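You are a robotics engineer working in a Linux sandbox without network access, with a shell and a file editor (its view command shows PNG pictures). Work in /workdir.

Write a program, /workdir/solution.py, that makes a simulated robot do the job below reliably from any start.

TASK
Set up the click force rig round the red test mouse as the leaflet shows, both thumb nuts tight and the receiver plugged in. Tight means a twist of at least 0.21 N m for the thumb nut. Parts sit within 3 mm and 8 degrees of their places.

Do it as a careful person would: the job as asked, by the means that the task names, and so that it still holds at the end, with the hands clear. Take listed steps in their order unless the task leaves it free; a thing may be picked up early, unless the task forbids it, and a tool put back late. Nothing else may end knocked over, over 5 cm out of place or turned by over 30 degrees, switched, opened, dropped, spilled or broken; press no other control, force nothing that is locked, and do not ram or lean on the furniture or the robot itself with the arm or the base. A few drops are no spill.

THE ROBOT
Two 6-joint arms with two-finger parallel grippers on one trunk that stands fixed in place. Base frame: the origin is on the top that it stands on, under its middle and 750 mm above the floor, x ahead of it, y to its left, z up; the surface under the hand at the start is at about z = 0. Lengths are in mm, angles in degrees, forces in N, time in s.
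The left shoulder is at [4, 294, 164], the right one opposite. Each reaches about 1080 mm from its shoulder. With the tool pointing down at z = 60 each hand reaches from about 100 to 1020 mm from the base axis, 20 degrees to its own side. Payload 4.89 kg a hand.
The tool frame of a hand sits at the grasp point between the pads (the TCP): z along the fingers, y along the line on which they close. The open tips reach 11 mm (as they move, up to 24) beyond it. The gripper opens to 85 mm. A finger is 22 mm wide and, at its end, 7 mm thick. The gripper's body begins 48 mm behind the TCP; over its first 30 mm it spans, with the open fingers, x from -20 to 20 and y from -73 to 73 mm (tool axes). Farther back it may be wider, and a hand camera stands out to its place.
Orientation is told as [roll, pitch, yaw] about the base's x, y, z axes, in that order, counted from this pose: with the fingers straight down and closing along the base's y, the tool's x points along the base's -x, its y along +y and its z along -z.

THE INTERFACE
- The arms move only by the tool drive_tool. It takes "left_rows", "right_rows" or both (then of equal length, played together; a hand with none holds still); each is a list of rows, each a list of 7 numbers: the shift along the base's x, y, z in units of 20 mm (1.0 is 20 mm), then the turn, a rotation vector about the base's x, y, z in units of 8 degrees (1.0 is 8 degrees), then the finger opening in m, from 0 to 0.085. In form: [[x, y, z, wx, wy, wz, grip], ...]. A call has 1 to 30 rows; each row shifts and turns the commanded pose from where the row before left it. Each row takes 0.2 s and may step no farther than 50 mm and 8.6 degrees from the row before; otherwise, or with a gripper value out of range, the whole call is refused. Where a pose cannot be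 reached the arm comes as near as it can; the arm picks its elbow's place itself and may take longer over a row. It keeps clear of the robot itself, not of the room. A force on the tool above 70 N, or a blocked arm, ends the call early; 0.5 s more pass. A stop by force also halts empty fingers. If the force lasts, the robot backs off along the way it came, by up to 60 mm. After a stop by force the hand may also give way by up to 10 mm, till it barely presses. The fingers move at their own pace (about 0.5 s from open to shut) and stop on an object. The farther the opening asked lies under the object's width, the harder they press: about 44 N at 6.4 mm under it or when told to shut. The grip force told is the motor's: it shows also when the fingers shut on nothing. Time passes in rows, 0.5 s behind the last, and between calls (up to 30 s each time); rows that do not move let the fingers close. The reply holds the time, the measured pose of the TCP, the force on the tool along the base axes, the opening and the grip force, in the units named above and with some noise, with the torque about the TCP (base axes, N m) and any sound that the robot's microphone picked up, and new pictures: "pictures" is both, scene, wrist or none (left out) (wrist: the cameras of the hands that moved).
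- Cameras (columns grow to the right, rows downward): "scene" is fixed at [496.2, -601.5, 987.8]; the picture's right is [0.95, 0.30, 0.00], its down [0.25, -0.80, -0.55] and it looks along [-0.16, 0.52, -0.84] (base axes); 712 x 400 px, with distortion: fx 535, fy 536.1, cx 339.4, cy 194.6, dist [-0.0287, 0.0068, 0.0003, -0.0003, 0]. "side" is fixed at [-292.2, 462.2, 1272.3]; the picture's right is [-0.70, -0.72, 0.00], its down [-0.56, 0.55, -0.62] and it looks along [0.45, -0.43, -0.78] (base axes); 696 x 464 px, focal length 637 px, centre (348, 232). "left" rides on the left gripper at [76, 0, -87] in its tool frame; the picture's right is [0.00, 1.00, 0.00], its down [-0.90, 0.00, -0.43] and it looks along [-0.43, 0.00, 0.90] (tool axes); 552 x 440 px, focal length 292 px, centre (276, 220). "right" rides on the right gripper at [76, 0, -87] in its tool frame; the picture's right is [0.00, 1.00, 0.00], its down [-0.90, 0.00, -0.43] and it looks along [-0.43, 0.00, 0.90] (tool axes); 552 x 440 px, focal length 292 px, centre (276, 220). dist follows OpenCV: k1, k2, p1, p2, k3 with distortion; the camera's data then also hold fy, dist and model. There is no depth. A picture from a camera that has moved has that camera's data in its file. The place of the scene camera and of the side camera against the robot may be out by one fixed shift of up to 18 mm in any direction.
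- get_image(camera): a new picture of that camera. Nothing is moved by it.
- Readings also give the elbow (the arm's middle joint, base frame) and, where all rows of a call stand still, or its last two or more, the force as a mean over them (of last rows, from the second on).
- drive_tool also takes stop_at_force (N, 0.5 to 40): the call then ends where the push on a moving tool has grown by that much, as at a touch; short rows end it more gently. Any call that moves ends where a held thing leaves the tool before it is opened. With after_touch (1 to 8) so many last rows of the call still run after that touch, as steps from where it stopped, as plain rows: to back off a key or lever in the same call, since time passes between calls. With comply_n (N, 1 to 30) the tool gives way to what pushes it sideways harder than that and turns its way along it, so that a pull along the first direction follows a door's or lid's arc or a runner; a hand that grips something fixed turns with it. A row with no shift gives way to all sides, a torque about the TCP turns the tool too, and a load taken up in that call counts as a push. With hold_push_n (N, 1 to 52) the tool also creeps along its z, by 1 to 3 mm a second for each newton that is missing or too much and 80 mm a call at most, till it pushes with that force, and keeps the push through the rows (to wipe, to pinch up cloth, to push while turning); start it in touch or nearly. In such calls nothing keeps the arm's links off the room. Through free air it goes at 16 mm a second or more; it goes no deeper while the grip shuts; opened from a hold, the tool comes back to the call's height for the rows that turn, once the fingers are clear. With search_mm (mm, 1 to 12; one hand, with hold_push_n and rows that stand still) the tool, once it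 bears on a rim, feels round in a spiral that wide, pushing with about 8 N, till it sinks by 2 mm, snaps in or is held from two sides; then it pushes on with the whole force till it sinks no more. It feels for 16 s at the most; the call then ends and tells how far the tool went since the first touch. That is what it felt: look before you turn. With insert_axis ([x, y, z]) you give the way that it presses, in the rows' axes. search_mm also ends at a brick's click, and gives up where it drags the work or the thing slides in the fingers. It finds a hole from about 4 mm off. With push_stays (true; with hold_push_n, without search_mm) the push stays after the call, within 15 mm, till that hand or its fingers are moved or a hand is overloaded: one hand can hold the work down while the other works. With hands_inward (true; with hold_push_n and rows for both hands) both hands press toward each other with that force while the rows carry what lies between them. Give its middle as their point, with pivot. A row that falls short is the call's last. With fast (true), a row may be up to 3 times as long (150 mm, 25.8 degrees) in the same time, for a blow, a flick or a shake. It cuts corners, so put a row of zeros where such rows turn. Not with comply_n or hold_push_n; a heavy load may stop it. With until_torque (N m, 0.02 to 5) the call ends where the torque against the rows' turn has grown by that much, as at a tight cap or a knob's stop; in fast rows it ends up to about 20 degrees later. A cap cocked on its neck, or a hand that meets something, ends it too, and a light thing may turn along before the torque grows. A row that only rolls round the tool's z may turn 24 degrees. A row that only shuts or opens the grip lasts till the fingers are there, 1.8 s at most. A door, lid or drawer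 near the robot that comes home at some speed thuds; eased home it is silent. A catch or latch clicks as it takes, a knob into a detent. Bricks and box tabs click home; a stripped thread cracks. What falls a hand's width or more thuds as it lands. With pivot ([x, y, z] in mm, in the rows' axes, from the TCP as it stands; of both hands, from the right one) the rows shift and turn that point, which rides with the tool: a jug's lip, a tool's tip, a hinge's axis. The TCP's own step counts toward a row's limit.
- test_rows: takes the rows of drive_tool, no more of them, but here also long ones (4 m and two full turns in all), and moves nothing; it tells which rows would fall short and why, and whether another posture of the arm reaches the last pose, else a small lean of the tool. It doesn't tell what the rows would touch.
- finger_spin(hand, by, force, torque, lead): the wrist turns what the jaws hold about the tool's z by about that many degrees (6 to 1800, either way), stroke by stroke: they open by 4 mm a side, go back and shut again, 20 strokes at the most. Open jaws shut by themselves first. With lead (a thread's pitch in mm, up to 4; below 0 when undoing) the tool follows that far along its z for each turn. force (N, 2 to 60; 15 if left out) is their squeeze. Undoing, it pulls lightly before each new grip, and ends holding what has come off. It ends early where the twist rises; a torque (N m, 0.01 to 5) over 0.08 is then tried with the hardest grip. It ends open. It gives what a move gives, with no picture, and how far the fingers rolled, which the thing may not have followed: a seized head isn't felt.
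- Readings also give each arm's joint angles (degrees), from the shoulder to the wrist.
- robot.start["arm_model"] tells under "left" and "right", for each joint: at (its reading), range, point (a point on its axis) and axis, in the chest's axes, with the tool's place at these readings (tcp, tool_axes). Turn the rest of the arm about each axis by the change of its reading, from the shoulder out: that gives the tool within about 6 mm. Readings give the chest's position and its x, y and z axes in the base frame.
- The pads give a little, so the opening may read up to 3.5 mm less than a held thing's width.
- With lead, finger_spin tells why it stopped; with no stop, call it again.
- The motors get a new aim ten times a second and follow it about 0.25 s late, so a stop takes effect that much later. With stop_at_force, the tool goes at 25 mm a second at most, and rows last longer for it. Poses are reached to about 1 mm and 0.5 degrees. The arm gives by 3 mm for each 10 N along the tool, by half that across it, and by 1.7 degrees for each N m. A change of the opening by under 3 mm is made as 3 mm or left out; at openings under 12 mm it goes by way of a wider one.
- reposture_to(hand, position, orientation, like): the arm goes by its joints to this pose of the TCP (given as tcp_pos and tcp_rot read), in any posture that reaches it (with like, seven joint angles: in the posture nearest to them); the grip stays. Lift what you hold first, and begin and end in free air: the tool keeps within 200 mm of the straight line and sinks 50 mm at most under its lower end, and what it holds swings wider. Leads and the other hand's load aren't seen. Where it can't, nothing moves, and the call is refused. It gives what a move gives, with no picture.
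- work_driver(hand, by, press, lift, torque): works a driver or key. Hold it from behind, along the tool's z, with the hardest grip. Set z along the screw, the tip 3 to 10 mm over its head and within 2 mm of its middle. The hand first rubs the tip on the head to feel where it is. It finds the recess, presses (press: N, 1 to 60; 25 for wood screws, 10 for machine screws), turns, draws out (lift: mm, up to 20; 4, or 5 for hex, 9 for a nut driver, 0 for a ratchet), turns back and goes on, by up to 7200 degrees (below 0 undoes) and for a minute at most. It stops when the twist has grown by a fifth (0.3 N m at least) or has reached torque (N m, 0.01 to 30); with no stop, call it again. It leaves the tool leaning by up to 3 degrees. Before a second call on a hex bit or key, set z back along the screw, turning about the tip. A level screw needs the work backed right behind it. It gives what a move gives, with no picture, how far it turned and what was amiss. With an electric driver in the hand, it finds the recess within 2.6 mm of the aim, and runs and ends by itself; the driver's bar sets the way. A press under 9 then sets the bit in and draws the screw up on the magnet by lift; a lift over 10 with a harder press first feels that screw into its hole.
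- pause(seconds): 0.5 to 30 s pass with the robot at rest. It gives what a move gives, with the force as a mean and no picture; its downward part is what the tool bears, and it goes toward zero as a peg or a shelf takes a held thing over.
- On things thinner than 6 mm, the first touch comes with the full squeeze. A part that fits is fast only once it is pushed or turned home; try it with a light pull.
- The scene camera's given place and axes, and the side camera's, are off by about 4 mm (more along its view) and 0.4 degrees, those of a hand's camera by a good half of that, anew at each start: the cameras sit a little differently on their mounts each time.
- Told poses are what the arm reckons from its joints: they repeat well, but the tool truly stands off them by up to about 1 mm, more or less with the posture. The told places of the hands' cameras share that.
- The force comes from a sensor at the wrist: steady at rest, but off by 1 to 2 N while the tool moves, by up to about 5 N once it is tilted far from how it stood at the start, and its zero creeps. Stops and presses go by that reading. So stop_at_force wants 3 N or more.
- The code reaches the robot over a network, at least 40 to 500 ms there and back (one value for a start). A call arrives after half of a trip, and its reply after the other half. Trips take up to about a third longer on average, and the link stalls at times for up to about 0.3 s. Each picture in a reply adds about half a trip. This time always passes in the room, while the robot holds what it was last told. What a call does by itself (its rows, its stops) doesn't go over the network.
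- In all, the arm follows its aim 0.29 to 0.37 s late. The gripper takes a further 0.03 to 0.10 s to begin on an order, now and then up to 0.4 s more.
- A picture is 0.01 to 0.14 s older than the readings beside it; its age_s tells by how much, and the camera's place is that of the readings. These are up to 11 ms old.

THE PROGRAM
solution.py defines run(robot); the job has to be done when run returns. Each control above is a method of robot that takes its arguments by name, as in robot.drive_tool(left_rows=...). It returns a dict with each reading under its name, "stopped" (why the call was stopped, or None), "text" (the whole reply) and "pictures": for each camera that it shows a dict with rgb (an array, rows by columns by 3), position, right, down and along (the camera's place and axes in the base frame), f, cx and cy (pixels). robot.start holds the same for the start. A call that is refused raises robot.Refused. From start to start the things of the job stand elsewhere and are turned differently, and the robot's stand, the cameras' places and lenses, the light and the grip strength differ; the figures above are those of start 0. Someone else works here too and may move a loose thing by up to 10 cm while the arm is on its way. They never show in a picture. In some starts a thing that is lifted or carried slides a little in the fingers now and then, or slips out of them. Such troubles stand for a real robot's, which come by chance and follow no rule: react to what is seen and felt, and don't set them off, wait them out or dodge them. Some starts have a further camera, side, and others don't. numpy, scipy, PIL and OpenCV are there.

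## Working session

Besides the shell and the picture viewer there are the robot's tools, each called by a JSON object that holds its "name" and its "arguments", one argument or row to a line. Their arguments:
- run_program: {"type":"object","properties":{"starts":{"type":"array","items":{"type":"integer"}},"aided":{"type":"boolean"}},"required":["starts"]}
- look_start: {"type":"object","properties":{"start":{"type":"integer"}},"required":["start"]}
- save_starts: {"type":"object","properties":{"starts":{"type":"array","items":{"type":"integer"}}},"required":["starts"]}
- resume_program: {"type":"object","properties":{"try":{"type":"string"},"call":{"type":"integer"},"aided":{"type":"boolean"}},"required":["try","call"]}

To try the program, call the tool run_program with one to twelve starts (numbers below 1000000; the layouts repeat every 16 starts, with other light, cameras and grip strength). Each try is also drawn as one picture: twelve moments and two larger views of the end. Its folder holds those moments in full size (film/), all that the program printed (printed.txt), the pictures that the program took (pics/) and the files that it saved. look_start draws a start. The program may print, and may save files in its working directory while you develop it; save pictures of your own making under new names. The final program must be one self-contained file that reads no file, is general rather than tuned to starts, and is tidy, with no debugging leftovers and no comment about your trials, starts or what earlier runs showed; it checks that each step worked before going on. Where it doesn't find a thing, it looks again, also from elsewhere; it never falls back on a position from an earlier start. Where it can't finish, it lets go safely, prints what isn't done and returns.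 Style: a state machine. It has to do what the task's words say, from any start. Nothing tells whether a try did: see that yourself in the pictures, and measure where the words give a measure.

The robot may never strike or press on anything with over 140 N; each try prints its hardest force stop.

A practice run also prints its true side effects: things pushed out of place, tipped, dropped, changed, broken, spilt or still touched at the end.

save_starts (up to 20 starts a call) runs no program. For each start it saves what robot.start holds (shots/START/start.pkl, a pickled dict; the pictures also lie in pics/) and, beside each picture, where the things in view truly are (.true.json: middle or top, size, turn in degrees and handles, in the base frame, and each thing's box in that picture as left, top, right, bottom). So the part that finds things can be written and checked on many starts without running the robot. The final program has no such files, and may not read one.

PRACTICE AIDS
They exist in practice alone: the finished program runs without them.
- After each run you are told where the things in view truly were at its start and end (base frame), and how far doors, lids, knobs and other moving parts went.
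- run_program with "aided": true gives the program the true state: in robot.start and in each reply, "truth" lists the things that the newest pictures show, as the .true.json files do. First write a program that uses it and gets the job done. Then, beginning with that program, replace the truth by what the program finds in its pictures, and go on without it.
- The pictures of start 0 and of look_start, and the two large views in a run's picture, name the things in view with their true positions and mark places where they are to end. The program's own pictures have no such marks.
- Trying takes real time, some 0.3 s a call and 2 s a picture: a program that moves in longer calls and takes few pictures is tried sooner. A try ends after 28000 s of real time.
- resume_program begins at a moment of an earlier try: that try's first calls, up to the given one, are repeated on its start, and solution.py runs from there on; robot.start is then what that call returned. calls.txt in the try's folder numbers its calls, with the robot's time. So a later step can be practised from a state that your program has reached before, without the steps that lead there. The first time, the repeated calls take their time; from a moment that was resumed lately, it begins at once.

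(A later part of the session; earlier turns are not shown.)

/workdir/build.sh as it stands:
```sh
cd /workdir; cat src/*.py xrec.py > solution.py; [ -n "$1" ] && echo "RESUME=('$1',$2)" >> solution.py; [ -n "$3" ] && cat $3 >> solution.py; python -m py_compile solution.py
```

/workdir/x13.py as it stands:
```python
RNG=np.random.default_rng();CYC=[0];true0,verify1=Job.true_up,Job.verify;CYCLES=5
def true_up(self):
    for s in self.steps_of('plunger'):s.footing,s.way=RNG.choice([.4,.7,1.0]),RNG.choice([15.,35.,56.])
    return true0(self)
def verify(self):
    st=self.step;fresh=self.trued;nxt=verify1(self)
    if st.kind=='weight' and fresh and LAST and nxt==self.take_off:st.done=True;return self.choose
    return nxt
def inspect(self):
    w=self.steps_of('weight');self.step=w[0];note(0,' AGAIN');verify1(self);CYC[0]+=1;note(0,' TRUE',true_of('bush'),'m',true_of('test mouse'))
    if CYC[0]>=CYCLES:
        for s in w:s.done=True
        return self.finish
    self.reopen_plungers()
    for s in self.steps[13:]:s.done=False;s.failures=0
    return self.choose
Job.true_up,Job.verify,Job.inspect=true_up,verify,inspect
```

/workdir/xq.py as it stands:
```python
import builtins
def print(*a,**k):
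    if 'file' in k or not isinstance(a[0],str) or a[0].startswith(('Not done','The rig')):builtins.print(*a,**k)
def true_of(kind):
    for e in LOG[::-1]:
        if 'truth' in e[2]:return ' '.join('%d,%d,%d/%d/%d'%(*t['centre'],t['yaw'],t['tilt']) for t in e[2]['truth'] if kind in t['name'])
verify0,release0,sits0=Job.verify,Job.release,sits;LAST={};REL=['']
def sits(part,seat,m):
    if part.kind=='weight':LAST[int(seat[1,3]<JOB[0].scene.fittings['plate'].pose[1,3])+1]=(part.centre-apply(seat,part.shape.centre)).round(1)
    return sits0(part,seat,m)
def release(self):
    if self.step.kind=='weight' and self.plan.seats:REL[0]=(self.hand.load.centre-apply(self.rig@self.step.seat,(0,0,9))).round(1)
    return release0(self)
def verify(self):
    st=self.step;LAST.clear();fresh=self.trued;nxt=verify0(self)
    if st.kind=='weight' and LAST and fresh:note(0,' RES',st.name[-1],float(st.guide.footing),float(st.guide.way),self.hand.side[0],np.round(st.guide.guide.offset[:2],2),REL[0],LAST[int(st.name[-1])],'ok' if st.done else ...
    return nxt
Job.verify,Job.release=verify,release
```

```bash
cd /workdir && cat src/65_crew.py src/50_hand.py
```

```text
# ---------------------------------------------------------------------------- both arms together

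class Arms:
    """Moves the two hands about the scene without touching anything, and looks with their cameras."""

    def __init__(self, robot, scene):
        self.scene, self.hands = scene, [Hand(robot, side) for side in ("left", "right")]
        self.hands[0].other, self.hands[1].other = self.hands[::-1]

    def go(self, hand, goal):
        """Moves the hand along a clear way; returns False where there is none."""
        poses = [goal] if np.allclose(hand.aim, goal) else Space(self.scene).route(hand, goal)
        if poses:
            hand.follow(poses)
        return bool(poses)

    def rest(self, hand):
        return np.allclose(hand.aim, hand.parks[0]) or self.go(hand, hand.parks[0])

    def rest_both(self):
        for hand in self.hands * 2:
            self.rest(hand)

    def reach(self, hand, goal, *later):
        """Like go, but first parks the other arm if it is in the way of the goal or of the later poses."""
        other = hand.other
        own, stay, *room = Space(self.scene).arm_room(hand, np.array([goal, *later]), hand.gap,
                                                      [other.balls(), *other.parked_balls]).min(axis=1)
        if own < -6:
            return False
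        if stay > (0 if other.aim[2, 3] > 300 else 150) and self.go(hand, goal):
            return True
        for index in np.argsort(-np.minimum(room, 30), kind="stable"):
            if room[index] > 0:
                parked = self.go(other, other.parks[index]) or (self.rest(hand) and self.go(other, other.parks[index]))
                if parked and self.go(hand, goal):
                    return True
        return False

    def hover(self, spot, tool, turned=0.0):
        """Brings a hand into the tool pose, given from the spot, at any yaw; returns that hand, or None."""
        for hand in sorted(self.hands, key=lambda hand: np.linalg.norm(hand.aim[:3, 3] - spot)):
            for yaw in hand.linkage.easy_yaw(spot) + turned + np.array([0, 60, -60, 120, -120, 180]):
                if self.reach(hand, upright(spot, yaw) @ tool):
                    return hand
        return None

    def look_at(self, spot, height, turned=0.0):
        """A view of the spot from above, in a list; an empty one where no hand gets there."""
        hand = self.hover(spot * (1, 1, 0), tool_pose((55, 40, height), 0, 10), turned)
        return [hand.look()] if hand else []

    def look_from(self, hand, poses):
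        return [hand.look() for pose in poses if self.go(hand, pose)]

    def look_twice(self, hand):
        """Two views from near the hand's pose, which together tell depth; a leaning hand draws back to see under itself."""
        middle, views = hand.aim @ shift(-50 * max(hand.aim[2, 0], 0) * (X + Z)), []
        for pose in (middle @ shift(0, -28, 0), middle @ shift(0, 28, 0), middle, raised(middle, 30), hand.aim):
            if len(views) < 2:
                views += self.look_from(hand, [pose])
        return views

    def look_across(self, hand, spot):
        """A close view of the spot from another side than the hand's present one, in a list; or an empty list."""
        for height, turned in itertools.product((85, 130), (80, -80, 50, -50, 120, -120)):
            if self.go(hand, upright(spot, heading(hand.aim[:3, 1]) - 90 + turned) @ tool_pose((20, 0, height))):
                return [hand.look()]
        return []

    def look_round(self, hand, attempt=0):
        """Views of the hand's half of the bench, from other places at each attempt."""
        side, swerve = hand.outward, 25 * np.sin(2.4 * attempt)
        self.rest(hand.other)
        return self.look_from(hand, [tool_pose((x - abs(swerve), side * y + swerve, 260), side * yaw + swerve, 10)
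                                     for x, y, yaw in ((330, 470, 90), (330, 260, 90), (150, 110, 0), (340, 40, 0))])

    def calibrate(self, hand):
        """Learns how the hand's camera sits, and with that the plate's pose; returns the views taken."""
        plate = self.scene.fittings["plate"]
        self.rest(hand.other)
        yaws = hand.linkage.easy_yaw(plate.centre) + np.array([-135, -45, 45, 135])
        views = self.look_from(hand, [upright(plate.pose[:3, 3], yaw) @ tool_pose((40, 0, height))
                                      for yaw, height in zip(yaws, (150, 120, 150, 120))])
        if len(views) < 2:
            raise Trouble(f"the {hand.side} hand does not get over the base plate")
        for _ in range(2):
            hand.camera.mount_error, pose, misfit = calibrated_mount(plate, views)
            plate.pose = upright(pose[:3, 3], heading(pose[:3, 0]))
            for view in views:
                view.mask_robot()
        note(self, 'calib', hand.side, len(views), hand.camera.mount_error, pose[:3, 3], round(misfit, 2))  # DEV
        return views


# ---------------------------------------------------------------------------- close looks

def rig_in(scene, views):
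    """The rig's pose as these views have it: the arm's readings are off by a little, differently in each posture."""
    plate = scene.fittings["plate"]
    landmarks = [thing for thing in scene.built if thing.kind in ("pin", "nut")]
    found = fit(plate, views, sliding(X, Y, Z) + turning(plate, Z), 1.5, scene.things, riders=landmarks)
    note(None, ' rig', found.pose[:3, 3] - plate.pose[:3, 3], rotation_between(plate.pose, found.pose)[2], found.score, found.edges)  # DEV
    if found.score < 0.2:
        raise Trouble("the base plate does not show where it was")
    return found.pose


def by_its_spigot(plunger, views, others):
    """The pose of a standing plunger, with its lean taken from where its spigot shows."""
    spigot = Thing("spigot", shift(apply(plunger.pose, COLLAR_TOP * Z) - COLLAR_TOP * Z))
    length = spigot.shape.height - COLLAR_TOP
    leans = [np.r_[way / 2, np.degrees(np.cross(Z, way)) / length] for way in (X, Y)]
    spigot.pose = fit(spigot, views, leans, 8, others).pose
    return fit(spigot, views, leans + sliding(X, Y, Z / 4), 0, others, stiffness=1.0).pose


def bore_shows(top, views):
    """Whether the views look into the dark, empty bore of a bush that has its top face in this pose."""
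    shades = [[view.sample(view.project(apply(top, circle(radius)))[None]).mean(axis=2) for radius in (1.2, 6.2)]
              for view in views if view.shows(view.project(top[:3, 3]))]
    return bool(shades) and all(np.median(middle) < 0.4 * np.percentile(face, 20) for middle, face in shades)


def part_on(seat, step, scene, views):
    """The step's part as it shows on its seat, on the way down to it or keeled over on it; or None."""
    if step.kind == "plunger" and bore_shows(seat @ shift(step.guide.offset + (BUSH_TOP - BUTTON_TOP) * Z), views):
        return None
    others, best = [thing for thing in scene.things if thing is not step.part], None
    guesses = [seat] + [raised(seat, lift) for lift in np.arange(step.depth, 2, -4.5)]
    if step.delicate:
        pivot = (60 - step.seat[2, 3]) * Z
        guesses += [seat @ shift(pivot - 2 * Z) @ turn(axis, 12) @ shift(-pivot) for axis in circle(1, count=8)]
    for guess in guesses:
        thing = Thing(step.kind, guess)
        tilts = turning(thing, X, Y)
        spins = turning(thing, Z) if PARTS[step.kind].symmetry else []
        for freedoms, reach in ((tilts + sliding(Z) if step.kind == "plunger" else sliding(X, Y, Z / 2), 4),
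                                (sliding(X, Y, Z) + tilts + spins, 0), (sliding(X, Y, Z) + tilts + spins, 0)):
            found = fit(thing, views, freedoms, reach, others, stiffness=2.0)
            thing.pose = found.pose
        painted = max(view.painted_share(thing, others) for view in views)
        thing.score = found.score * painted * min(1.0, found.edges / 40) - (0.0 if guess is seat else 0.1)
        if (thing.pose - seat)[2, 3] < (-6.5 if step.kind == "weight" else -4):
            thing.score = 0.0
        if best is None or thing.score > best.score:
            best = thing
        if best.score > 0.6:
            break
    if step.kind == "plunger":
        best.pose = by_its_spigot(best, views, others)
    note(None, ' on', step.kind, best.centre - apply(seat, best.shape.centre), best.tilt, best.score)  # DEV
    return best if best.score > 0.42 else None


def sits(part, seat, margin):
    """Whether the part is in its place. Only a weight has the play to be just outside it, and has to keep the margin."""
    off = part.centre - apply(seat, part.shape.centre)
    askew = np.linalg.norm(rotation_between(seat, part.pose)) if PARTS[part.kind].symmetry else part.tilt
    return np.hypot(*off[:2]) < 3 - margin * (part.kind == "weight") and abs(off[2]) < 3 and askew < 8


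def is_threaded(part, seat, looseness):
    """Whether the part is near enough to its seat's axis to be in its hole or on its post."""
    off = part.centre - apply(seat, part.shape.centre)
    return np.hypot(*off[:2]) < 3.5 * looseness and part.tilt < 13 * looseness


def grip_in(hand, views):
    """The load's pose in the tool frame as the views have it; the known one unless another fits clearly better."""
    tool = views[-1].tool
    views = [view.moved_with_hand(views[-1]) for view in views]
    load = Thing(hand.load.kind, tool @ hand.grip)
    across, closing, along = tool[:3, :3].T
    slack = sliding(across, closing, along) + turning(load, across, closing, along)
    scores = {}
    for name, freedoms, reach, handicap in (("still", [], 0, 0.0), ("sunk", sliding(Z), 12, 0.12),
                                            ("swung", sliding(Z) + turning(load, closing), 10, 0.18),
                                            ("moved", sliding(across, along) + turning(load, closing), 7, 0.22)):
        pose = fit(load, views, freedoms, reach).pose if freedoms else load.pose
        scores[name] = fit(Thing(load.kind, pose), views, slack, 0, stiffness=150).score - handicap, pose
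    best = max(scores, key=lambda name: scores[name][0])
    note(None, ' held', best, np.array([score for score, _ in scores.values()]), (inverse(tool) @ scores[best][1] - hand.grip)[:3, 3], rotation_between(load.pose, scores[best][1]) @ closing)  # DEV
    return hand.grip if best == "still" else inverse(tool) @ scores[best][1]


# ---------------------------------------------------------------------------- one hand

class Hand:
    """Drives one arm, and keeps its commanded pose (aim), its latest readings and what it holds (load, grip)."""
    PARKS = ((50, 350, 340), (25, 420, 400), (0, 460, 420), (75, 350, 340), (-20, 460, 420))  # swing, reach, height

    def __init__(self, robot, side):
        self.robot, self.side, self.other = robot, side, None
        self.linkage = Linkage(robot.start["arm_model"][side], robot.start["chest position"])
        self.outward, self.camera = -self.linkage.sense, Camera()
        self.load, self.grip = None, None
        self.read(robot.start)
        self.aim, self.opening = self.pose, WIDE_OPEN
        self.parks = [shift(self.linkage.foot * (1, 1, 0)) @ turn(Z, self.outward * swing)
                      @ tool_pose((out, -self.outward * Linkage.SIDESTEP, height)) for swing, out, height in self.PARKS]
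        self.parked_balls = [self.balls(park) for park in self.parks]
        self.shunned = []  # poses that gave trouble
        self.balked = False  # the robot, to keep clear of itself, cut the last move short

    def read(self, reply):
        self.reply = reply
        self.pose = shift(reply[self.side + "_tcp_pos"])
        told = Rotation.from_euler("xyz", reply[self.side + "_tcp_rot"], degrees=True)
        self.pose[:3, :3] = told.as_matrix() @ np.diag([-1.0, 1.0, -1.0])
        self.gap = float(np.clip(reply[self.side + "_finger_gap"], 0, WIDE_OPEN))
        self.force = np.array(reply.get(self.side + "_mean force", reply[self.side + "_force"]), float)
        self.heard = reply.get("text", "").partition("heard:")[2].partition("\n")[0]
        if self.load:
            self.load.pose = self.pose @ self.grip

    def balls(self, pose=None, limbs=("shoulder", "upper", "fore", "wrist", "hand")):
        solved = self.linkage.solve((self.pose if pose is None else pose)[None], self.gap)[1]
        return np.vstack([solved[limb][0] for limb in limbs])

    def line(self, start, end, step=30.0):
        """Poses one row apart, rolling the way round that the last joint allows."""
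        tilt = np.cross(start[:3, 2], end[:3, 2])
        tilt = unit(tilt) * np.degrees(np.arctan2(np.linalg.norm(tilt), start[:3, 2] @ end[:3, 2]))
        roll = rotation_between(turn(tilt) @ start, end) @ end[:3, 2]

        def spaced(roll):
            count = int(np.ceil(max(distance(start, end) / step, np.hypot(np.linalg.norm(tilt), roll) / 8.3, 1)))
            poses = np.array([turn(tilt, k / count) @ start @ turn(Z, roll * k / count) for k in range(count + 1)])
            poses[:, :3, 3] = np.linspace(start[:3, 3], end[:3, 3], count + 1)
            return poses

        poses = spaced(roll)
        last_joint = np.unwrap(self.linkage.solve(poses, 0)[0][:, 5], period=360)
        surplus = 360 * np.round(last_joint[-1] / 360)
        return list((spaced(roll - self.linkage.sense * surplus) if surplus else poses)[1:])

    def rows(self, poses):
        return {self.side + "_rows": [[*((end[:3, 3] - start[:3, 3]) / 20).tolist(),
                                       *(rotation_between(start, end) / 8).tolist(), self.opening / 1000]
                                      for start, end in zip([self.aim, *poses], poses)]}

    def drive(self, poses, look=False, **options):
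        """Plays the poses as rows; returns False where the arm ended before the last."""
        for first in range(0, len(poses), 30):
            batch = poses[first:first + 30]
            if look and first + 30 >= len(poses):
                options["pictures"] = "wrist"
            self.read(self.robot.drive_tool(**self.rows(batch), **options))
            self.balked = "out of reach" in self.reply["text"]
            if self.reply["stopped"] or self.balked:
                self.aim = self.pose
                return False
            self.aim = batch[-1]
        return True

    @property
    def hindrance(self):
        return (self.reply["stopped"] or "out of reach").partition(";")[0]

    def follow(self, poses):
        if not self.drive(poses):
            raise Trouble(f"the {self.side} arm stopped on its way: {self.hindrance}")

    def move(self, pose, step=30.0):
        self.follow(self.line(self.aim, pose, step))

    def settle(self, pose):
        """Moves to the pose, and takes out what the arm stays off it; it moves by whole mm and half degrees only."""
        self.move(pose)
        for _ in range(2):
            short, askew = (pose - self.pose)[:3, 3], rotation_between(self.pose, pose)
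            short, askew = np.round(short) * (np.abs(short) > 0.6), np.round(2 * askew) / 2 * (np.abs(askew) > 0.35)
            if short.any() or askew.any():
                self.aim = shift(pose[:3, 3] - short) @ turn(-askew) @ shift(-pose[:3, 3]) @ pose
                self.move(pose)

    def snapped(self, pose):
        """The aim, whole mm from the present one, that brings the tool nearest to the pose."""
        return shift((self.aim - pose)[:3, 3] + np.round((pose - self.pose)[:3, 3])) @ pose

    def trim(self, pose, point):
        """Picks the whole-mm steps that bring a point of the tool's frame, along the closing line, to where the pose has it."""
        steps, closing = np.mgrid[-1:2, -1:2, 0:1].reshape(3, -1).T, pose[:3, 1]
        for _ in range(3):
            left = apply(pose - self.pose, point) - steps
            best = (np.abs(left @ closing) + 0.1 * (left ** 2).sum(axis=1) + 0.1 * steps.any(axis=1)).argmin()
            if steps[best].any():
                self.move(shift(steps[best]) @ self.aim)

    def feel(self, pose, force, step=1.5):
        """Creeps toward the pose; returns whether something stopped the hand."""
        return not self.drive(self.line(self.aim, pose, step), stop_at_force=force)

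    def press(self, force):
        """Pushes the load straight down, feeling round for its way if it bears on a rim."""
        self.drive([self.aim] * 4, hold_push_n=force, search_mm=3, insert_axis=[0, 0, -1])
        self.aim = self.pose

    def spin(self, **arguments):
        """Turns what is between the fingers; returns why that stopped early, if it did."""
        self.read(self.robot.finger_spin(hand=self.side, **arguments))
        self.aim, self.opening = self.pose, self.gap
        return self.reply["stopped"] or ""

    def set_fingers(self, opening):
        self.opening = float(np.clip(opening, 0, WIDE_OPEN))
        self.drive([self.aim] * 2)

    def pinch(self, opening):
        """Like set_fingers, but slowly enough not to knock over what is balanced between the fingers."""
        rows = [[0.0] * 6 + [gap / 1000] for gap in np.linspace(self.opening, opening, int(abs(self.opening - opening) / 3) + 1)[1:]]
        self.opening = opening
        self.read(self.robot.drive_tool(**{self.side + "_rows": rows + rows[-1:]}))

    def look(self):
        picture = self.robot.get_image(camera=self.side)["pictures"][self.side]
        balls = np.vstack([self.balls(limbs=("shoulder", "upper", "fore")), self.other.balls(), MAST_POLE])
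        view = View(picture, self.camera, self.pose[:3, 3], self.gap, balls)
        if self.load:
            self.load.pose = view.tool @ self.grip
        return view


# ---------------------------------------------------------------------------- keeping clear

def extents(poses, boxes):
    """Lowest and highest corners, poses by boxes, of the upright boxes round the boxes that each pose carries."""
    middles = np.einsum("nij,bj->nbi", poses[:, :3, :3], boxes.mean(axis=1)) + poses[:, None, :3, 3]
    halves = np.einsum("nij,bj->nbi", np.abs(poses[:, :3, :3]), (boxes[:, 1] - boxes[:, 0]) / 2)
    return middles - halves, middles + halves


def lowest(poses, boxes):
    return extents(poses, boxes)[0][..., 2].min(axis=1)


def least_distance(points, poses, boxes, limit):
    """For each pose, how near the points come to the boxes that it carries, up to the limit."""
    def between(points, lows, highs):
        low, high = lows.reshape(-1, 3).min(axis=0) - limit, highs.reshape(-1, 3).max(axis=0) + limit
        for axis in (2, 1, 0):
            points = points[(points[:, axis] > low[axis]) & (points[:, axis] < high[axis])]
        return points

    least = np.full(len(poses), float(limit))
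    for first in range(0, len(poses), 6):
        batch = slice(first, first + 6)
        lows, highs = extents(poses[batch], boxes)
        around = between(points, lows, highs)
        for index, (low, high) in enumerate(boxes if len(around) else ()):
            near = between(around, lows[:, index], highs[:, index])
            if len(near):
                local = (near - poses[batch, None, :3, 3]) @ poses[batch, :3, :3]
                over = np.maximum(np.abs(local - (low + high) / 2) - (high - low) / 2, 0)
                least[batch] = np.minimum(least[batch], np.sqrt(np.einsum("npi,npi->np", over, over).min(axis=1)))
    return least


class Space:
    """Tells how much room an arm has among the things as they are now, and finds ways through them."""
    BERTH, CRUISE = 14.0, 52.0

    def __init__(self, scene, leave_out=None):
        self.leaflet = scene.fittings.get("leaflet")
        self.skin = np.vstack([apply(thing.pose, thing.shape.skin) for thing in scene.things if thing is not leave_out])
        self.tall = cKDTree(self.skin[self.skin[:, 2] > 45][::5])

    def arm_room(self, hand, poses, gap, others):
        """For each pose, the room to spare: to the arm's limits, itself and tall things, then to each other arm pose."""
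        joints, limbs = hand.linkage.solve(poses, gap)
        low, high = hand.linkage.limits.T
        body, arm, tip, whole = (np.concatenate([limbs[name] for name in names], axis=1) for names in (
            ("shoulder", "upper"), ("fore", "wrist"), ("wrist", "hand"), ("upper", "fore", "wrist", "hand")))
        room = [4 * np.minimum(joints - low - 6, high - joints - 6).min(axis=1), 4 * (joints[:, 2] - 22),
                4 * (68 - np.abs(joints[:, 4] - 90)), ball_gap(tip, body) - 43, ball_gap(limbs["hand"], limbs["fore"]) - 10,
                ball_gap(whole, MAST_POLE) - 22, (arm[..., 2] - arm[..., 3]).min(axis=1) - 60,
                (self.tall.query(arm[..., :3], distance_upper_bound=90)[0] - arm[..., 3]).min(axis=1) - 12]
        if self.leaflet:
            x, y, z = np.moveaxis(apply(inverse(self.leaflet.pose), tip[..., :3]), -1, 0)
            off_neighbours = np.maximum(STATION_REACH - np.abs(y), z / np.tan(np.radians(LEAFLET_SLANT)) - x)
            room.append((np.minimum(BENCH_DEPTH - x, off_neighbours) - tip[..., 3]).min(axis=1))
        return np.array([np.min(room, axis=0)] + [ball_gap(whole, balls) - 40 for balls in others])

    def finger_room(self, poses, width, opening):
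        """For each pose, how near the hand comes to other things while it comes down and shuts."""
        boxes = hand_boxes(opening)
        skin = self.skin[self.skin[:, 2] > lowest(poses, hand_boxes(width)).min() - 1.2]
        checks = [(skin, 0, some, 0) for some in (boxes[:4], boxes[4:10], boxes[10:12], hand_boxes(width)[:4])]
        room = lowest(poses, boxes[4:]) - 4
        for points, lift, some, berth in checks + [(self.skin, 0, boxes[12:], 4), (skin, 28, boxes, 0), (skin, 56, boxes, 0)]:
            free = room > 0.5
            room[free] = np.minimum(room[free], least_distance(points, backed_off(poses[free], lift), some, 10 + berth) - berth)
        return room

    def travel_room(self, hand, poses):
        """The room to spare for moving at speed: well off all things, and higher than any loose part stands."""
        poses = np.array(poses)
        room = list(self.arm_room(hand, poses, hand.gap, [hand.other.balls()]))
        moving = [(poses, hand_boxes(hand.gap))]
        if hand.load:
            moving.append((poses @ hand.grip, hand.load.shape.boxes))
        elif abs(hand.opening - hand.gap) > 3:
            moving = [(poses, np.vstack([hand_boxes(hand.gap), hand_boxes(hand.opening)]))]
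        for carriers, boxes in moving:
            room += [least_distance(self.skin, carriers, boxes, self.BERTH) - self.BERTH, lowest(carriers, boxes) - self.CRUISE]
        return np.array(room)

    def waypoints(self, hand, start, goal):
        """Poses that a way might lead through: over its ends, and scattered between them."""
        random, floor = np.random.default_rng(0), max(start[2, 3], goal[2, 3])
        poses = [raised(pose, floor + lift - pose[2, 3]) for pose in (start, goal) for lift in (1, 25, 50, 85, 130, 200)]
        for spread in np.geomspace(25, 200, 70):
            share = random.choice([0, 1, random.random()])
            point = start[:3, 3] * (1 - share) + goal[:3, 3] * share + random.normal(0, spread, 3)
            point = np.clip(point, (120, -620, min(start[2, 3], goal[2, 3])), (620, 620, 420))
            like = start if random.random() > share else goal
            poses.append(shift(point - like[:3, 3]) @ like if random.random() < 0.7
                         else tool_pose(point, hand.linkage.easy_yaw(point) + random.uniform(-120, 120)))
        return np.array(poses)

    def route(self, hand, goal):
        """The rows of a low and short way to the goal that nowhere has less room than its ends, or None."""
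        ends = self.travel_room(hand, [hand.aim, goal])
        if ends[:2, 1].min() < -6 or ends[2, 1] < 0.5 - self.BERTH:
            return None
        needed = np.minimum(ends.min(axis=1, keepdims=True), 0) - 0.4
        direct = hand.line(hand.aim, goal)
        if (self.travel_room(hand, direct) >= needed).all():
            return direct
        nodes = self.waypoints(hand, hand.aim, goal)
        nodes = np.array([hand.aim, goal, *nodes[(self.travel_room(hand, nodes) >= needed).all(axis=0)]])
        points, rolls = nodes[:, :3, 3], hand.linkage.solve(nodes, hand.gap)[0][:, 5]
        costs = np.linalg.norm((points[:, None] - points) * (1, 1, 2), axis=2) + 0.5 * np.abs(rolls[:, None] - rolls) + 15
        legs = {}
        while len(legs) < 250:
            before, way = dijkstra(costs, indices=0, return_predecessors=True)[1], [1]
            while way[0] > 0:
                way.insert(0, before[way[0]])
            if way[0] < 0:
                break
            for leg in zip(way, way[1:]):
                if leg not in legs:
                    legs[leg] = hand.line(*nodes[list(leg)])
                    blocked = (self.travel_room(hand, legs[leg]) < needed).any(axis=0)
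                    if blocked.any():
                        costs += 40 * (costs > 0) * passes_near(points, legs[leg][blocked.argmax()][:3, 3], 25)
                        costs[leg] = 0
                        break
            else:
                return [pose for leg in zip(way, way[1:]) for pose in legs[leg]]
        return None


def passes_near(points, spot, radius):
    """For each pair of points, whether the line between them passes within the radius of the spot."""
    lines, offsets = points - points[:, None], (spot - points)[:, None]
    share = np.clip((lines * offsets).sum(axis=2) / ((lines ** 2).sum(axis=2) + 1e-9), 0, 1)
    return np.linalg.norm(offsets - share[..., None] * lines, axis=2) < radius
```

```bash
cd /workdir && cat src/60_planning.py | sed -n 1,330p
```

```text
# ---------------------------------------------------------------------------- planning

NUT_TORQUE, THREAD_PITCH = 0.3, 1.25  # N m, with a margin over the 0.21 asked for; mm
GUIDE_PLAY = 1.1  # how far a plunger gets from its guide's axis with its bush against the wall of the bridge's hole
NEED_FASTENING = ("receiver", "nut", "plunger")
ON_SHOW = ("mouse", "receiver", "bridge", "nut", "weight")  # in the finished rig


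@dataclass(eq=False)
class Step:
    """One part's place in the rig's frame, how far it slides down to get there, and the step whose part guides it."""
    name: str
    kind: str
    seat: np.ndarray
    depth: float
    guide: "Step" = None
    short: float = 0.0  # how far above its seat the hand's way down ends
    offset: tuple = (0, 0, 0)  # of a bush's hole from its seat, since the bridge has play on its posts
    footing: float = 0.7  # how far downhill a plunger's tip is to stand: the farther, the less its weight leans out
    way: float = DOWNHILL
    part: Thing = None  # stands in the scene for what is on the seat
    touched: bool = False  # a part may have got onto the seat
    fastened: bool = False
    done: bool = False
    given_up: bool = False  # its part stays on the seat, though not quite in place
    failures: float = 0.0

    @property
    def delicate(self):
        return self.kind in ("plunger", "weight")

    @property
    def side(self):
        return np.sign(self.seat[1, 3])

    def reopen(self):
        self.done, self.failures, self.fastened = False, self.failures + 1.5 * self.done, self.fastened and not self.delicate

    def leaning(self, at_tip, at_bush):
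        """A plunger's seat, moved so far downhill; being top-heavy, it slides off the button unless it leans that way."""
        downhill = apply(turn(Z, self.side * self.way), X)
        lean = turn(np.cross(Z, downhill), np.degrees((at_bush - at_tip) / (BUSH_TOP - BUTTON_TOP)))
        return shift(self.guide.offset + at_tip * downhill) @ self.seat @ lean

    @property
    def as_set_in(self):
        return self.leaning(-GUIDE_PLAY, GUIDE_PLAY + 0.3)

    @property
    def as_trued(self):
        return self.leaning(self.footing, GUIDE_PLAY + 0.15)

    @property
    def as_weighted(self):
        return self.leaning(self.footing, GUIDE_PLAY)


def leaflet_steps():
    steps = [Step(f"locating pin {n}", "pin", shift(*at, PLATE_TOP - 9), 9) for n, at in enumerate(PIN_HOLES, 1)]
    steps += [Step("receiver", "receiver", shift(*SOCKET, SOCKET_TOP - 11), 11),
              Step("mouse", "mouse", shift(-2.7, 0, PLATE_TOP), 19)]
    steps += [Step(f"spacer {n}", "spacer", shift(*at, PLATE_TOP), POST_TOP - PLATE_TOP) for n, at in enumerate(POSTS, 1)]
    bridge = Step("bridge", "bridge", upright((25, 0, 54), 90), POST_TOP - 54)
    steps.append(bridge)
    steps += [Step(f"thumb nut {n}", "nut", shift(*at, 66), POST_TOP - 66, short=8.6) for n, at in enumerate(POSTS, 1)]
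    guides = [bridge, bridge]
    for kind, z, depth, short in (("bush", 55, 11, 0), ("plunger", BUTTON_TOP, 35, 1.5), ("weight", 84, 25, 1.1)):
        guides = [Step(f"{kind} {n + 1}", kind, shift(*GUIDES[n], z), depth, guides[n], short) for n in range(2)]
        steps += guides
    return steps


def same_poses(kind, pose):
    """The poses that a part in this pose cannot be told from, as far as they have its y axis about level."""
    part, middle = PARTS[kind], shift(SHAPES[kind].centre)
    poses = [pose]
    if part.reversible:
        poses = [option for option in (pose, pose @ middle @ turn(Y, 180) @ inverse(middle)) if option[2, 2] > -0.3]
    if part.symmetry or abs(pose[2, 2]) > 0.999:
        return [option @ turn(Z, spin) for option in poses for spin in np.arange(0, 360, part.symmetry or 15)]
    return [option @ turn(Z, heading(option[2]) + spin) for option in poses for spin in (0, 180)]


def by_attitude(kind, poses, costs):
    """The poses and all that look the same, with their costs, in groups that have the same side of the part up."""
    groups = {}
    for pose, cost in zip(poses, costs):
        for option in same_poses(kind, pose):
            groups.setdefault(tuple(option[2, :3].round(2)), []).append((option, cost))
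    return [tuple(np.array(column) for column in zip(*group)) for group in groups.values()]


def attitude_in_hand(hold, up, lean):
    """How a part is turned in the tool frame if it is taken with this lean while this side of it is up."""
    across = unit(np.cross(up, hold.closing))
    attitude = np.eye(4)
    attitude[:3, :3] = across, hold.closing, np.cross(across, hold.closing)
    return turn(Y, -lean) @ attitude


def grip_for(kind, hold, attitude, floors, off_middle):
    """The part's pose in the tool frame that keeps the pads above the floors, and how much of the hold they then cover."""
    tip, face = tip_reach(hold.width), apply(attitude, hold.face)
    corners = rectangle(11, hold.width / 2 + 7, tip)
    offsets = np.mgrid[-16:16.1:0.5, 0:1, 5:35:0.5].reshape(3, -1).T
    offsets = offsets[offsets[:, 0] * off_middle >= off_middle ** 2] - face.mean(axis=0)
    for up, height in floors + hold.floors:
        in_hand = apply(attitude, up)
        offsets = offsets[(corners @ in_hand).min() - offsets @ in_hand - (SHAPES[kind].points @ up).min() >= height]
    if not len(offsets):
        return None, 0.0
    x, _, z = np.moveaxis(face + offsets[:, None], -1, 0)
    held = np.clip(np.minimum(11 - np.abs(x), tip - z), 0, 1).mean(axis=1)
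    best = (held - 0.002 * np.abs(x.mean(axis=1)) + 0.001 * z.mean(axis=1)).argmax()
    return shift(offsets[best]) @ attitude, held[best]


@dataclass
class Stance:
    """A pose of the tool at a part, the opening of its fingers there, and how awkward that is."""
    pose: np.ndarray
    opening: float
    cost: float


@dataclass
class Plan:
    """How to take a part and where to put it: on its seat, or on the bench to be taken anew."""
    hand: Hand
    thing: Thing
    hold: Hold
    grip: np.ndarray
    pick: Stance
    put: Stance
    seats: bool
    cost: float
    tries: int = 0


class Planner:
    """Chooses the hand, the grip and the tool's poses for one loose part."""
    LEANS = (0, 15, -15, 30, -30, 36, -35, 41, -40, 45, 50)
    HOVER, CLEARANCE = 58.0, 1.6
    CRAMPED = 4.0  # the cost of a stance that has hardly room for the fingers

    def __init__(self, scene, hands, thing):
        self.scene, self.hands, self.thing = scene, hands, thing
        self.part, self.space = PARTS[thing.kind], Space(scene, leave_out=thing)

    def arm_costs(self, hand, poses, width):
        room = np.minimum(*(self.space.arm_room(hand, backed_off(poses, lift), width, hand.other.parked_balls)
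                            for lift in (0, self.HOVER)))
        room = np.minimum(room[0], room[1:].max(axis=0))
        for pose in hand.shunned:
            room[np.abs((poses - pose) / (0.3, 0.3, 0.3, 25)).max(axis=(1, 2)) < 1] = -1
        roll = hand.linkage.solve(poses, width)[0][:, 5]
        change = np.minimum(np.abs(poses - hand.aim)[:, :3, :3].max(axis=(1, 2)), 0.3)
        return np.where(room > 0, 2 * np.exp(-np.abs(room) / 12), np.inf) + (roll / 200) ** 2 + change

    def stances(self, poses, width, margins, hands, extra=0.0):
        """For each hand, a stance for each of these poses; the fingers open by the first margin that has room."""
        arm_costs = {hand: self.arm_costs(hand, poses, width) + extra for hand in hands}
        costs, openings = np.full(len(poses), np.inf), np.zeros(len(poses))
        for margin in margins:
            tight, opening = 0.5 * (margins[0] - margin), min(width + 2 * margin, WIDE_OPEN)
            open_to_question = np.isfinite(np.min(list(arm_costs.values()), axis=0)) & (costs > tight + 0.5)
            if open_to_question.any():
                room = self.space.finger_room(poses[open_to_question], width, opening)
                trial = np.full(len(poses), np.inf)
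                trial[open_to_question] = np.where(room > 0.7, 12 / (1 + np.abs(room)) - 12 / 11, np.inf) + tight
                openings[trial < costs], costs = opening, np.minimum(costs, trial)
        return {hand: [Stance(*values) for values in zip(poses, openings, costs + arm_costs[hand])] for hand in hands}

    def best_stances(self, *arguments):
        best = {hand: min(stances, key=lambda stance: stance.cost) for hand, stances in self.stances(*arguments).items()}
        return {hand: stance for hand, stance in best.items() if np.isfinite(stance.cost)}

    def plan_for(self, goals, costs, clearance, seats):
        """The best way to bring the part into one of the goal poses with one grip, or None."""
        kind, options, best = self.thing.kind, [], None
        for hold, (starts, _), ends, lean in itertools.product(
                self.part.holds, by_attitude(kind, [self.thing.pose], [0.0]),
                by_attitude(kind, goals, costs), self.LEANS):
            cants = [abs(poses[0, 2, :3] @ hold.closing) for poses in (starts, ends[0])]
            if cants[0] < 0.68 and cants[1] < 0.4 and not (seats and hold.penalty):
                attitude = attitude_in_hand(hold, starts[0, 2, :3], lean)
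                put_lean = heading(apply(attitude, ends[0][0, 2, :3])[::-2] * (-1, 1))
                if abs(put_lean) < 1 if seats and kind == "nut" else -46 < put_lean < 56:
                    cost = 0.07 * max(abs(lean), abs(put_lean)) + 0.03 * max(-lean, 0) + 3 * cants[0] + hold.penalty
                    options += [(cost + abs(off_middle) / 5, hold, attitude, off_middle, starts, ends)
                                for off_middle in ((0,) if seats else (0, 7, -7, 13, -13))]
        for cost, hold, attitude, off_middle, starts, (ends, end_costs) in sorted(options, key=lambda option: option[0]):
            lower = None
            for height in (self.CLEARANCE, 8, PLATE_TOP + 2, RACK_TOP + 2):
                floors = (starts[0, 2, :3], height), (ends[0, 2, :3], clearance)
                grip, held = grip_for(kind, hold, attitude, floors, off_middle)
                if held < (0.22 if np.ptp(hold.band) else 0.6) or (best and best.cost < cost + 5 * (1 - held) + 1):
                    break
                if np.array_equal(grip, lower):
                    continue
                lower = grip
                picks = self.best_stances(starts @ inverse(grip), hold.width, (7, 4.5, 2.5), self.hands)
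                puts = picks and self.best_stances(raised(ends @ inverse(grip), max(1 - clearance, 0)), hold.width,
                                                   (5, 3.5), list(picks), end_costs)
                for hand, put in puts.items():
                    total = cost + 5 * (1 - held) + picks[hand].cost + put.cost + distance(hand.aim, picks[hand].pose) / 800
                    if best is None or total < best.cost:
                        best = Plan(hand, self.thing, hold, grip, picks[hand], put, seats, total)
        return best

    def free_spots(self):
        """A few places on the bench, far from all things and from each other, with a cost for each."""
        plate, feet = self.scene.fittings["plate"], [hand.linkage.foot + circle(150) for hand in self.hands]
        spots = apply(plate.pose, np.mgrid[-220:180:20, -380:400:20, 0:1].reshape(3, -1).T)
        spots = spots[spots[:, 0] > 110]
        room = cKDTree(np.vstack([self.space.skin, *feet])[:, :2]).query(spots[:, :2])[0] - self.thing.shape.radius
        merit = np.minimum(room, 70) - 0.08 * np.linalg.norm(spots - plate.centre, axis=1)
        chosen = []
        for index in np.argsort(-merit):
            if room[index] > 12 and len(chosen) < 8 and all(np.linalg.norm(spots[index] - spot) > 70 for spot, _ in chosen):
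                chosen.append((spots[index], (merit.max() - merit[index]) / 25))
        return chosen

    def set_down_plan(self, attitude):
        """The best way to set the part down in this attitude where it is easy to take again, if lying from its top end."""
        lying = attitude[2, 2] < 0.99
        places = list(itertools.product(self.free_spots(), range(0, 360, 30) if lying or self.part.symmetry else [0]))
        again = np.array([upright(spot, yaw) @ (tool_pose((25, 0, 28), 0, 45) if lying else tool_pose((0, 0, 28)))
                          for (spot, _), yaw in places])
        costs = np.min([[stance.cost for stance in stances]
                        for stances in self.stances(again, 20.0, (7,), self.hands).values()], axis=0)
        costs += [cost for (_, cost), _ in places]
        goals = np.array([resting_pose(self.thing.kind, attitude, yaw, spot) for (spot, _), yaw in places])
        clearance = -3.0 if self.thing.pose[2, 2] < -0.7 < attitude[2, 2] else self.CLEARANCE
        return self.plan_for(goals[np.isfinite(costs)], costs[np.isfinite(costs)] - costs.min(), clearance, False)

    def drag_plan(self, plan, seat):
        """The plan, changed to the shortest free slide over the bench after which the part can be lifted; or None."""
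        thing, there = self.thing, copy.copy(self)
        obstacles = np.vstack([self.space.skin] + [circle(FOOT_RADIUS, 6, hand.linkage.foot, 90) for hand in self.hands])
        for far, way, spin in itertools.product(range(40, 200, 20), circle(1, count=16), (0, 20, -20, 40, -40)):
            moves = np.array([upright(thing.centre + share * far * way, share * spin) @ shift(-thing.centre)
                              for share in np.linspace(0, 1, 12)])
            there.thing, tools = Thing(thing.kind, moves[-1] @ thing.pose), moves @ plan.pick.pose
            if distance(there.thing.pose, seat) + thing.shape.radius > Scene.WORK_RADIUS:
                continue
            room = least_distance(obstacles, moves @ thing.pose, thing.shape.boxes, 12)
            if room.min() > min(room[0], 8) - 0.5 and room[-1] > 11:
                stances = self.stances(tools, plan.hold.width, (5,), [plan.hand])[plan.hand]
                if all(np.isfinite(stance.cost) for stance in stances) and there.plan_to_seat(seat):
                    return replace(plan, put=stances[-1])
        return None

    def makeshift_picks(self, random):
        """Stances, each with its hand and the part's width, in which the pads would close round the part's axis."""
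        thing, options = self.thing, {}
        skin, spare = apply(thing.pose, thing.shape.skin), max(thing.shape.height / 2 - 6, 0)
        for yaw, lean, cant, off_middle, deep, along in random.uniform((0, -1, -1, -8, 1, -spare), (360, 1, 1, 8, 8, spare), (800, 6)):
            tool = tool_pose(thing.centre + along * thing.pose[:3, 2], yaw, 50 * lean * abs(lean))
            tool = tool @ turn(X, 40 * cant * abs(cant)) @ shift(off_middle * X)
            x, y, z = apply(inverse(tool), skin).T
            between = y[(np.abs(x) < 13) & (z < deep + 2)]
            width = min(np.ceil(np.ptp(between)), WIDE_OPEN)
            tool = tool @ shift(0, (between.min() + between.max()) / 2, deep - tip_reach(width))
            if width < WIDE_OPEN - 10 and lowest(tool[None], hand_boxes(width + 9))[0] > self.CLEARANCE:
                cost = 8 * (1 + tool[2, 2]) + 0.15 * (abs(off_middle) + abs(along) + width) - 0.3 * deep
                options.setdefault(width, []).append((tool, cost))
        for width, group in options.items():
            tools, costs = map(np.array, zip(*group))
            for hand, pick in self.best_stances(tools, width, (4.5, 2), self.hands, costs).items():
                yield pick, hand, width

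    def makeshift_plan(self):
        """A way to move the part to a freer place, gripped from whatever side there is room on; or None."""
        random, picks = np.random.default_rng(self.thing.failures), []
        for _ in range(10):
            picks += self.makeshift_picks(random) if len(picks) < 8 else []
        for pick, hand, width in sorted(picks, key=lambda option: option[0].cost):
            grip = inverse(pick.pose) @ self.thing.pose
            put = self.bench_stance(hand, self.thing.pose, grip, width)
            if put:
                return Plan(hand, self.thing, Hold(width, (0, 0), slack=width), grip, pick, put, False, pick.cost + put.cost)
        return None

    def bench_stance(self, hand, attitude, grip, width):
        """The best stance, or None, for setting the part down in this attitude with this grip."""
        places = list(itertools.product(self.free_spots(), range(0, 360, 30)))
        goals = np.array([resting_pose(self.thing.kind, attitude, yaw, spot) for (spot, _), yaw in places])
        costs = np.array([cost for (_, cost), _ in places])
        return self.best_stances(goals @ inverse(grip), width, (5, 3.5), [hand], costs).get(hand)

    def plan_to_seat(self, seat):
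        return self.plan_for([seat], [0.0], self.part.sunk + self.CLEARANCE, True)

    def plan(self, seat):
        """Straight to the seat if that can be done, else to the bench: nearer to upright, or just to a freer place."""
        straight, detour, resting = self.plan_to_seat(seat), None, self.thing.at_rest
        propped = not np.allclose(resting[2, :3], self.thing.pose[2, :3], atol=1e-3)
        if straight and straight.pick.cost < self.CRAMPED and not propped:
            return straight
        righted = turn(Y, 90 if resting[2, 2] < -0.7 else self.part.tilts[0])
        for attitude in (righted,) if np.isclose(righted[2, 2], resting[2, 2]) else (righted, resting):
            detour = detour or self.set_down_plan(attitude)
        if detour and not detour.hold.bears:
            detour = self.drag_plan(detour, seat)
        if detour and (propped or not straight or detour.pick.cost < self.CRAMPED):
            return detour
        return straight or self.makeshift_plan()

    def replan(self, plan, seat):
        """The plan for the grip as it is now: to the seat if one is given and has room, else to the bench; or None."""
        hand, grip, put = plan.hand, plan.hand.grip, None
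        on_axis = grip[2, 2] < -0.998 and np.linalg.norm(grip[:2, 3]) < 2.5
        if seat is not None and (on_axis or self.thing.kind != "nut"):
            tools = np.array(same_poses(self.thing.kind, seat)) @ inverse(grip)
            put = self.best_stances(tools, plan.hold.width, (5, 3.5), [hand]).get(hand)
        seats, restful = put is not None, plan.pick if plan.seats and 0 not in self.part.tilts else plan.put
        put = put or self.bench_stance(hand, restful.pose @ plan.grip, grip, plan.hold.width)
        if put is None:
            plan = replace(plan, hold=replace(plan.hold, slack=plan.hold.width))
            put = self.bench_stance(hand, tool_pose((0, 0, 0)) @ grip, grip, plan.hold.width)
        return put and replace(plan, grip=grip, put=put, seats=seats, tries=plan.tries * seats,
                               pick=replace(plan.pick, pose=plan.pick.pose @ plan.grip @ inverse(grip)))
```

```bash
cd /workdir && sed -i 's/RNG.choice(\[.4,.7,1.0\]),RNG.choice(\[15.,35.,56.\])/RNG.choice([.9,1.1,1.35]),RNG.choice([38.,56.])/' x13.py && cat xq.py x13.py > x14.py && sh build.sh "" "" x14.py && grep -n "RNG.choice" solution.py
```

```text
2474:    for s in self.steps_of('plunger'):s.footing,s.way=RNG.choice([.9,1.1,1.35]),RNG.choice([38.,56.])
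```

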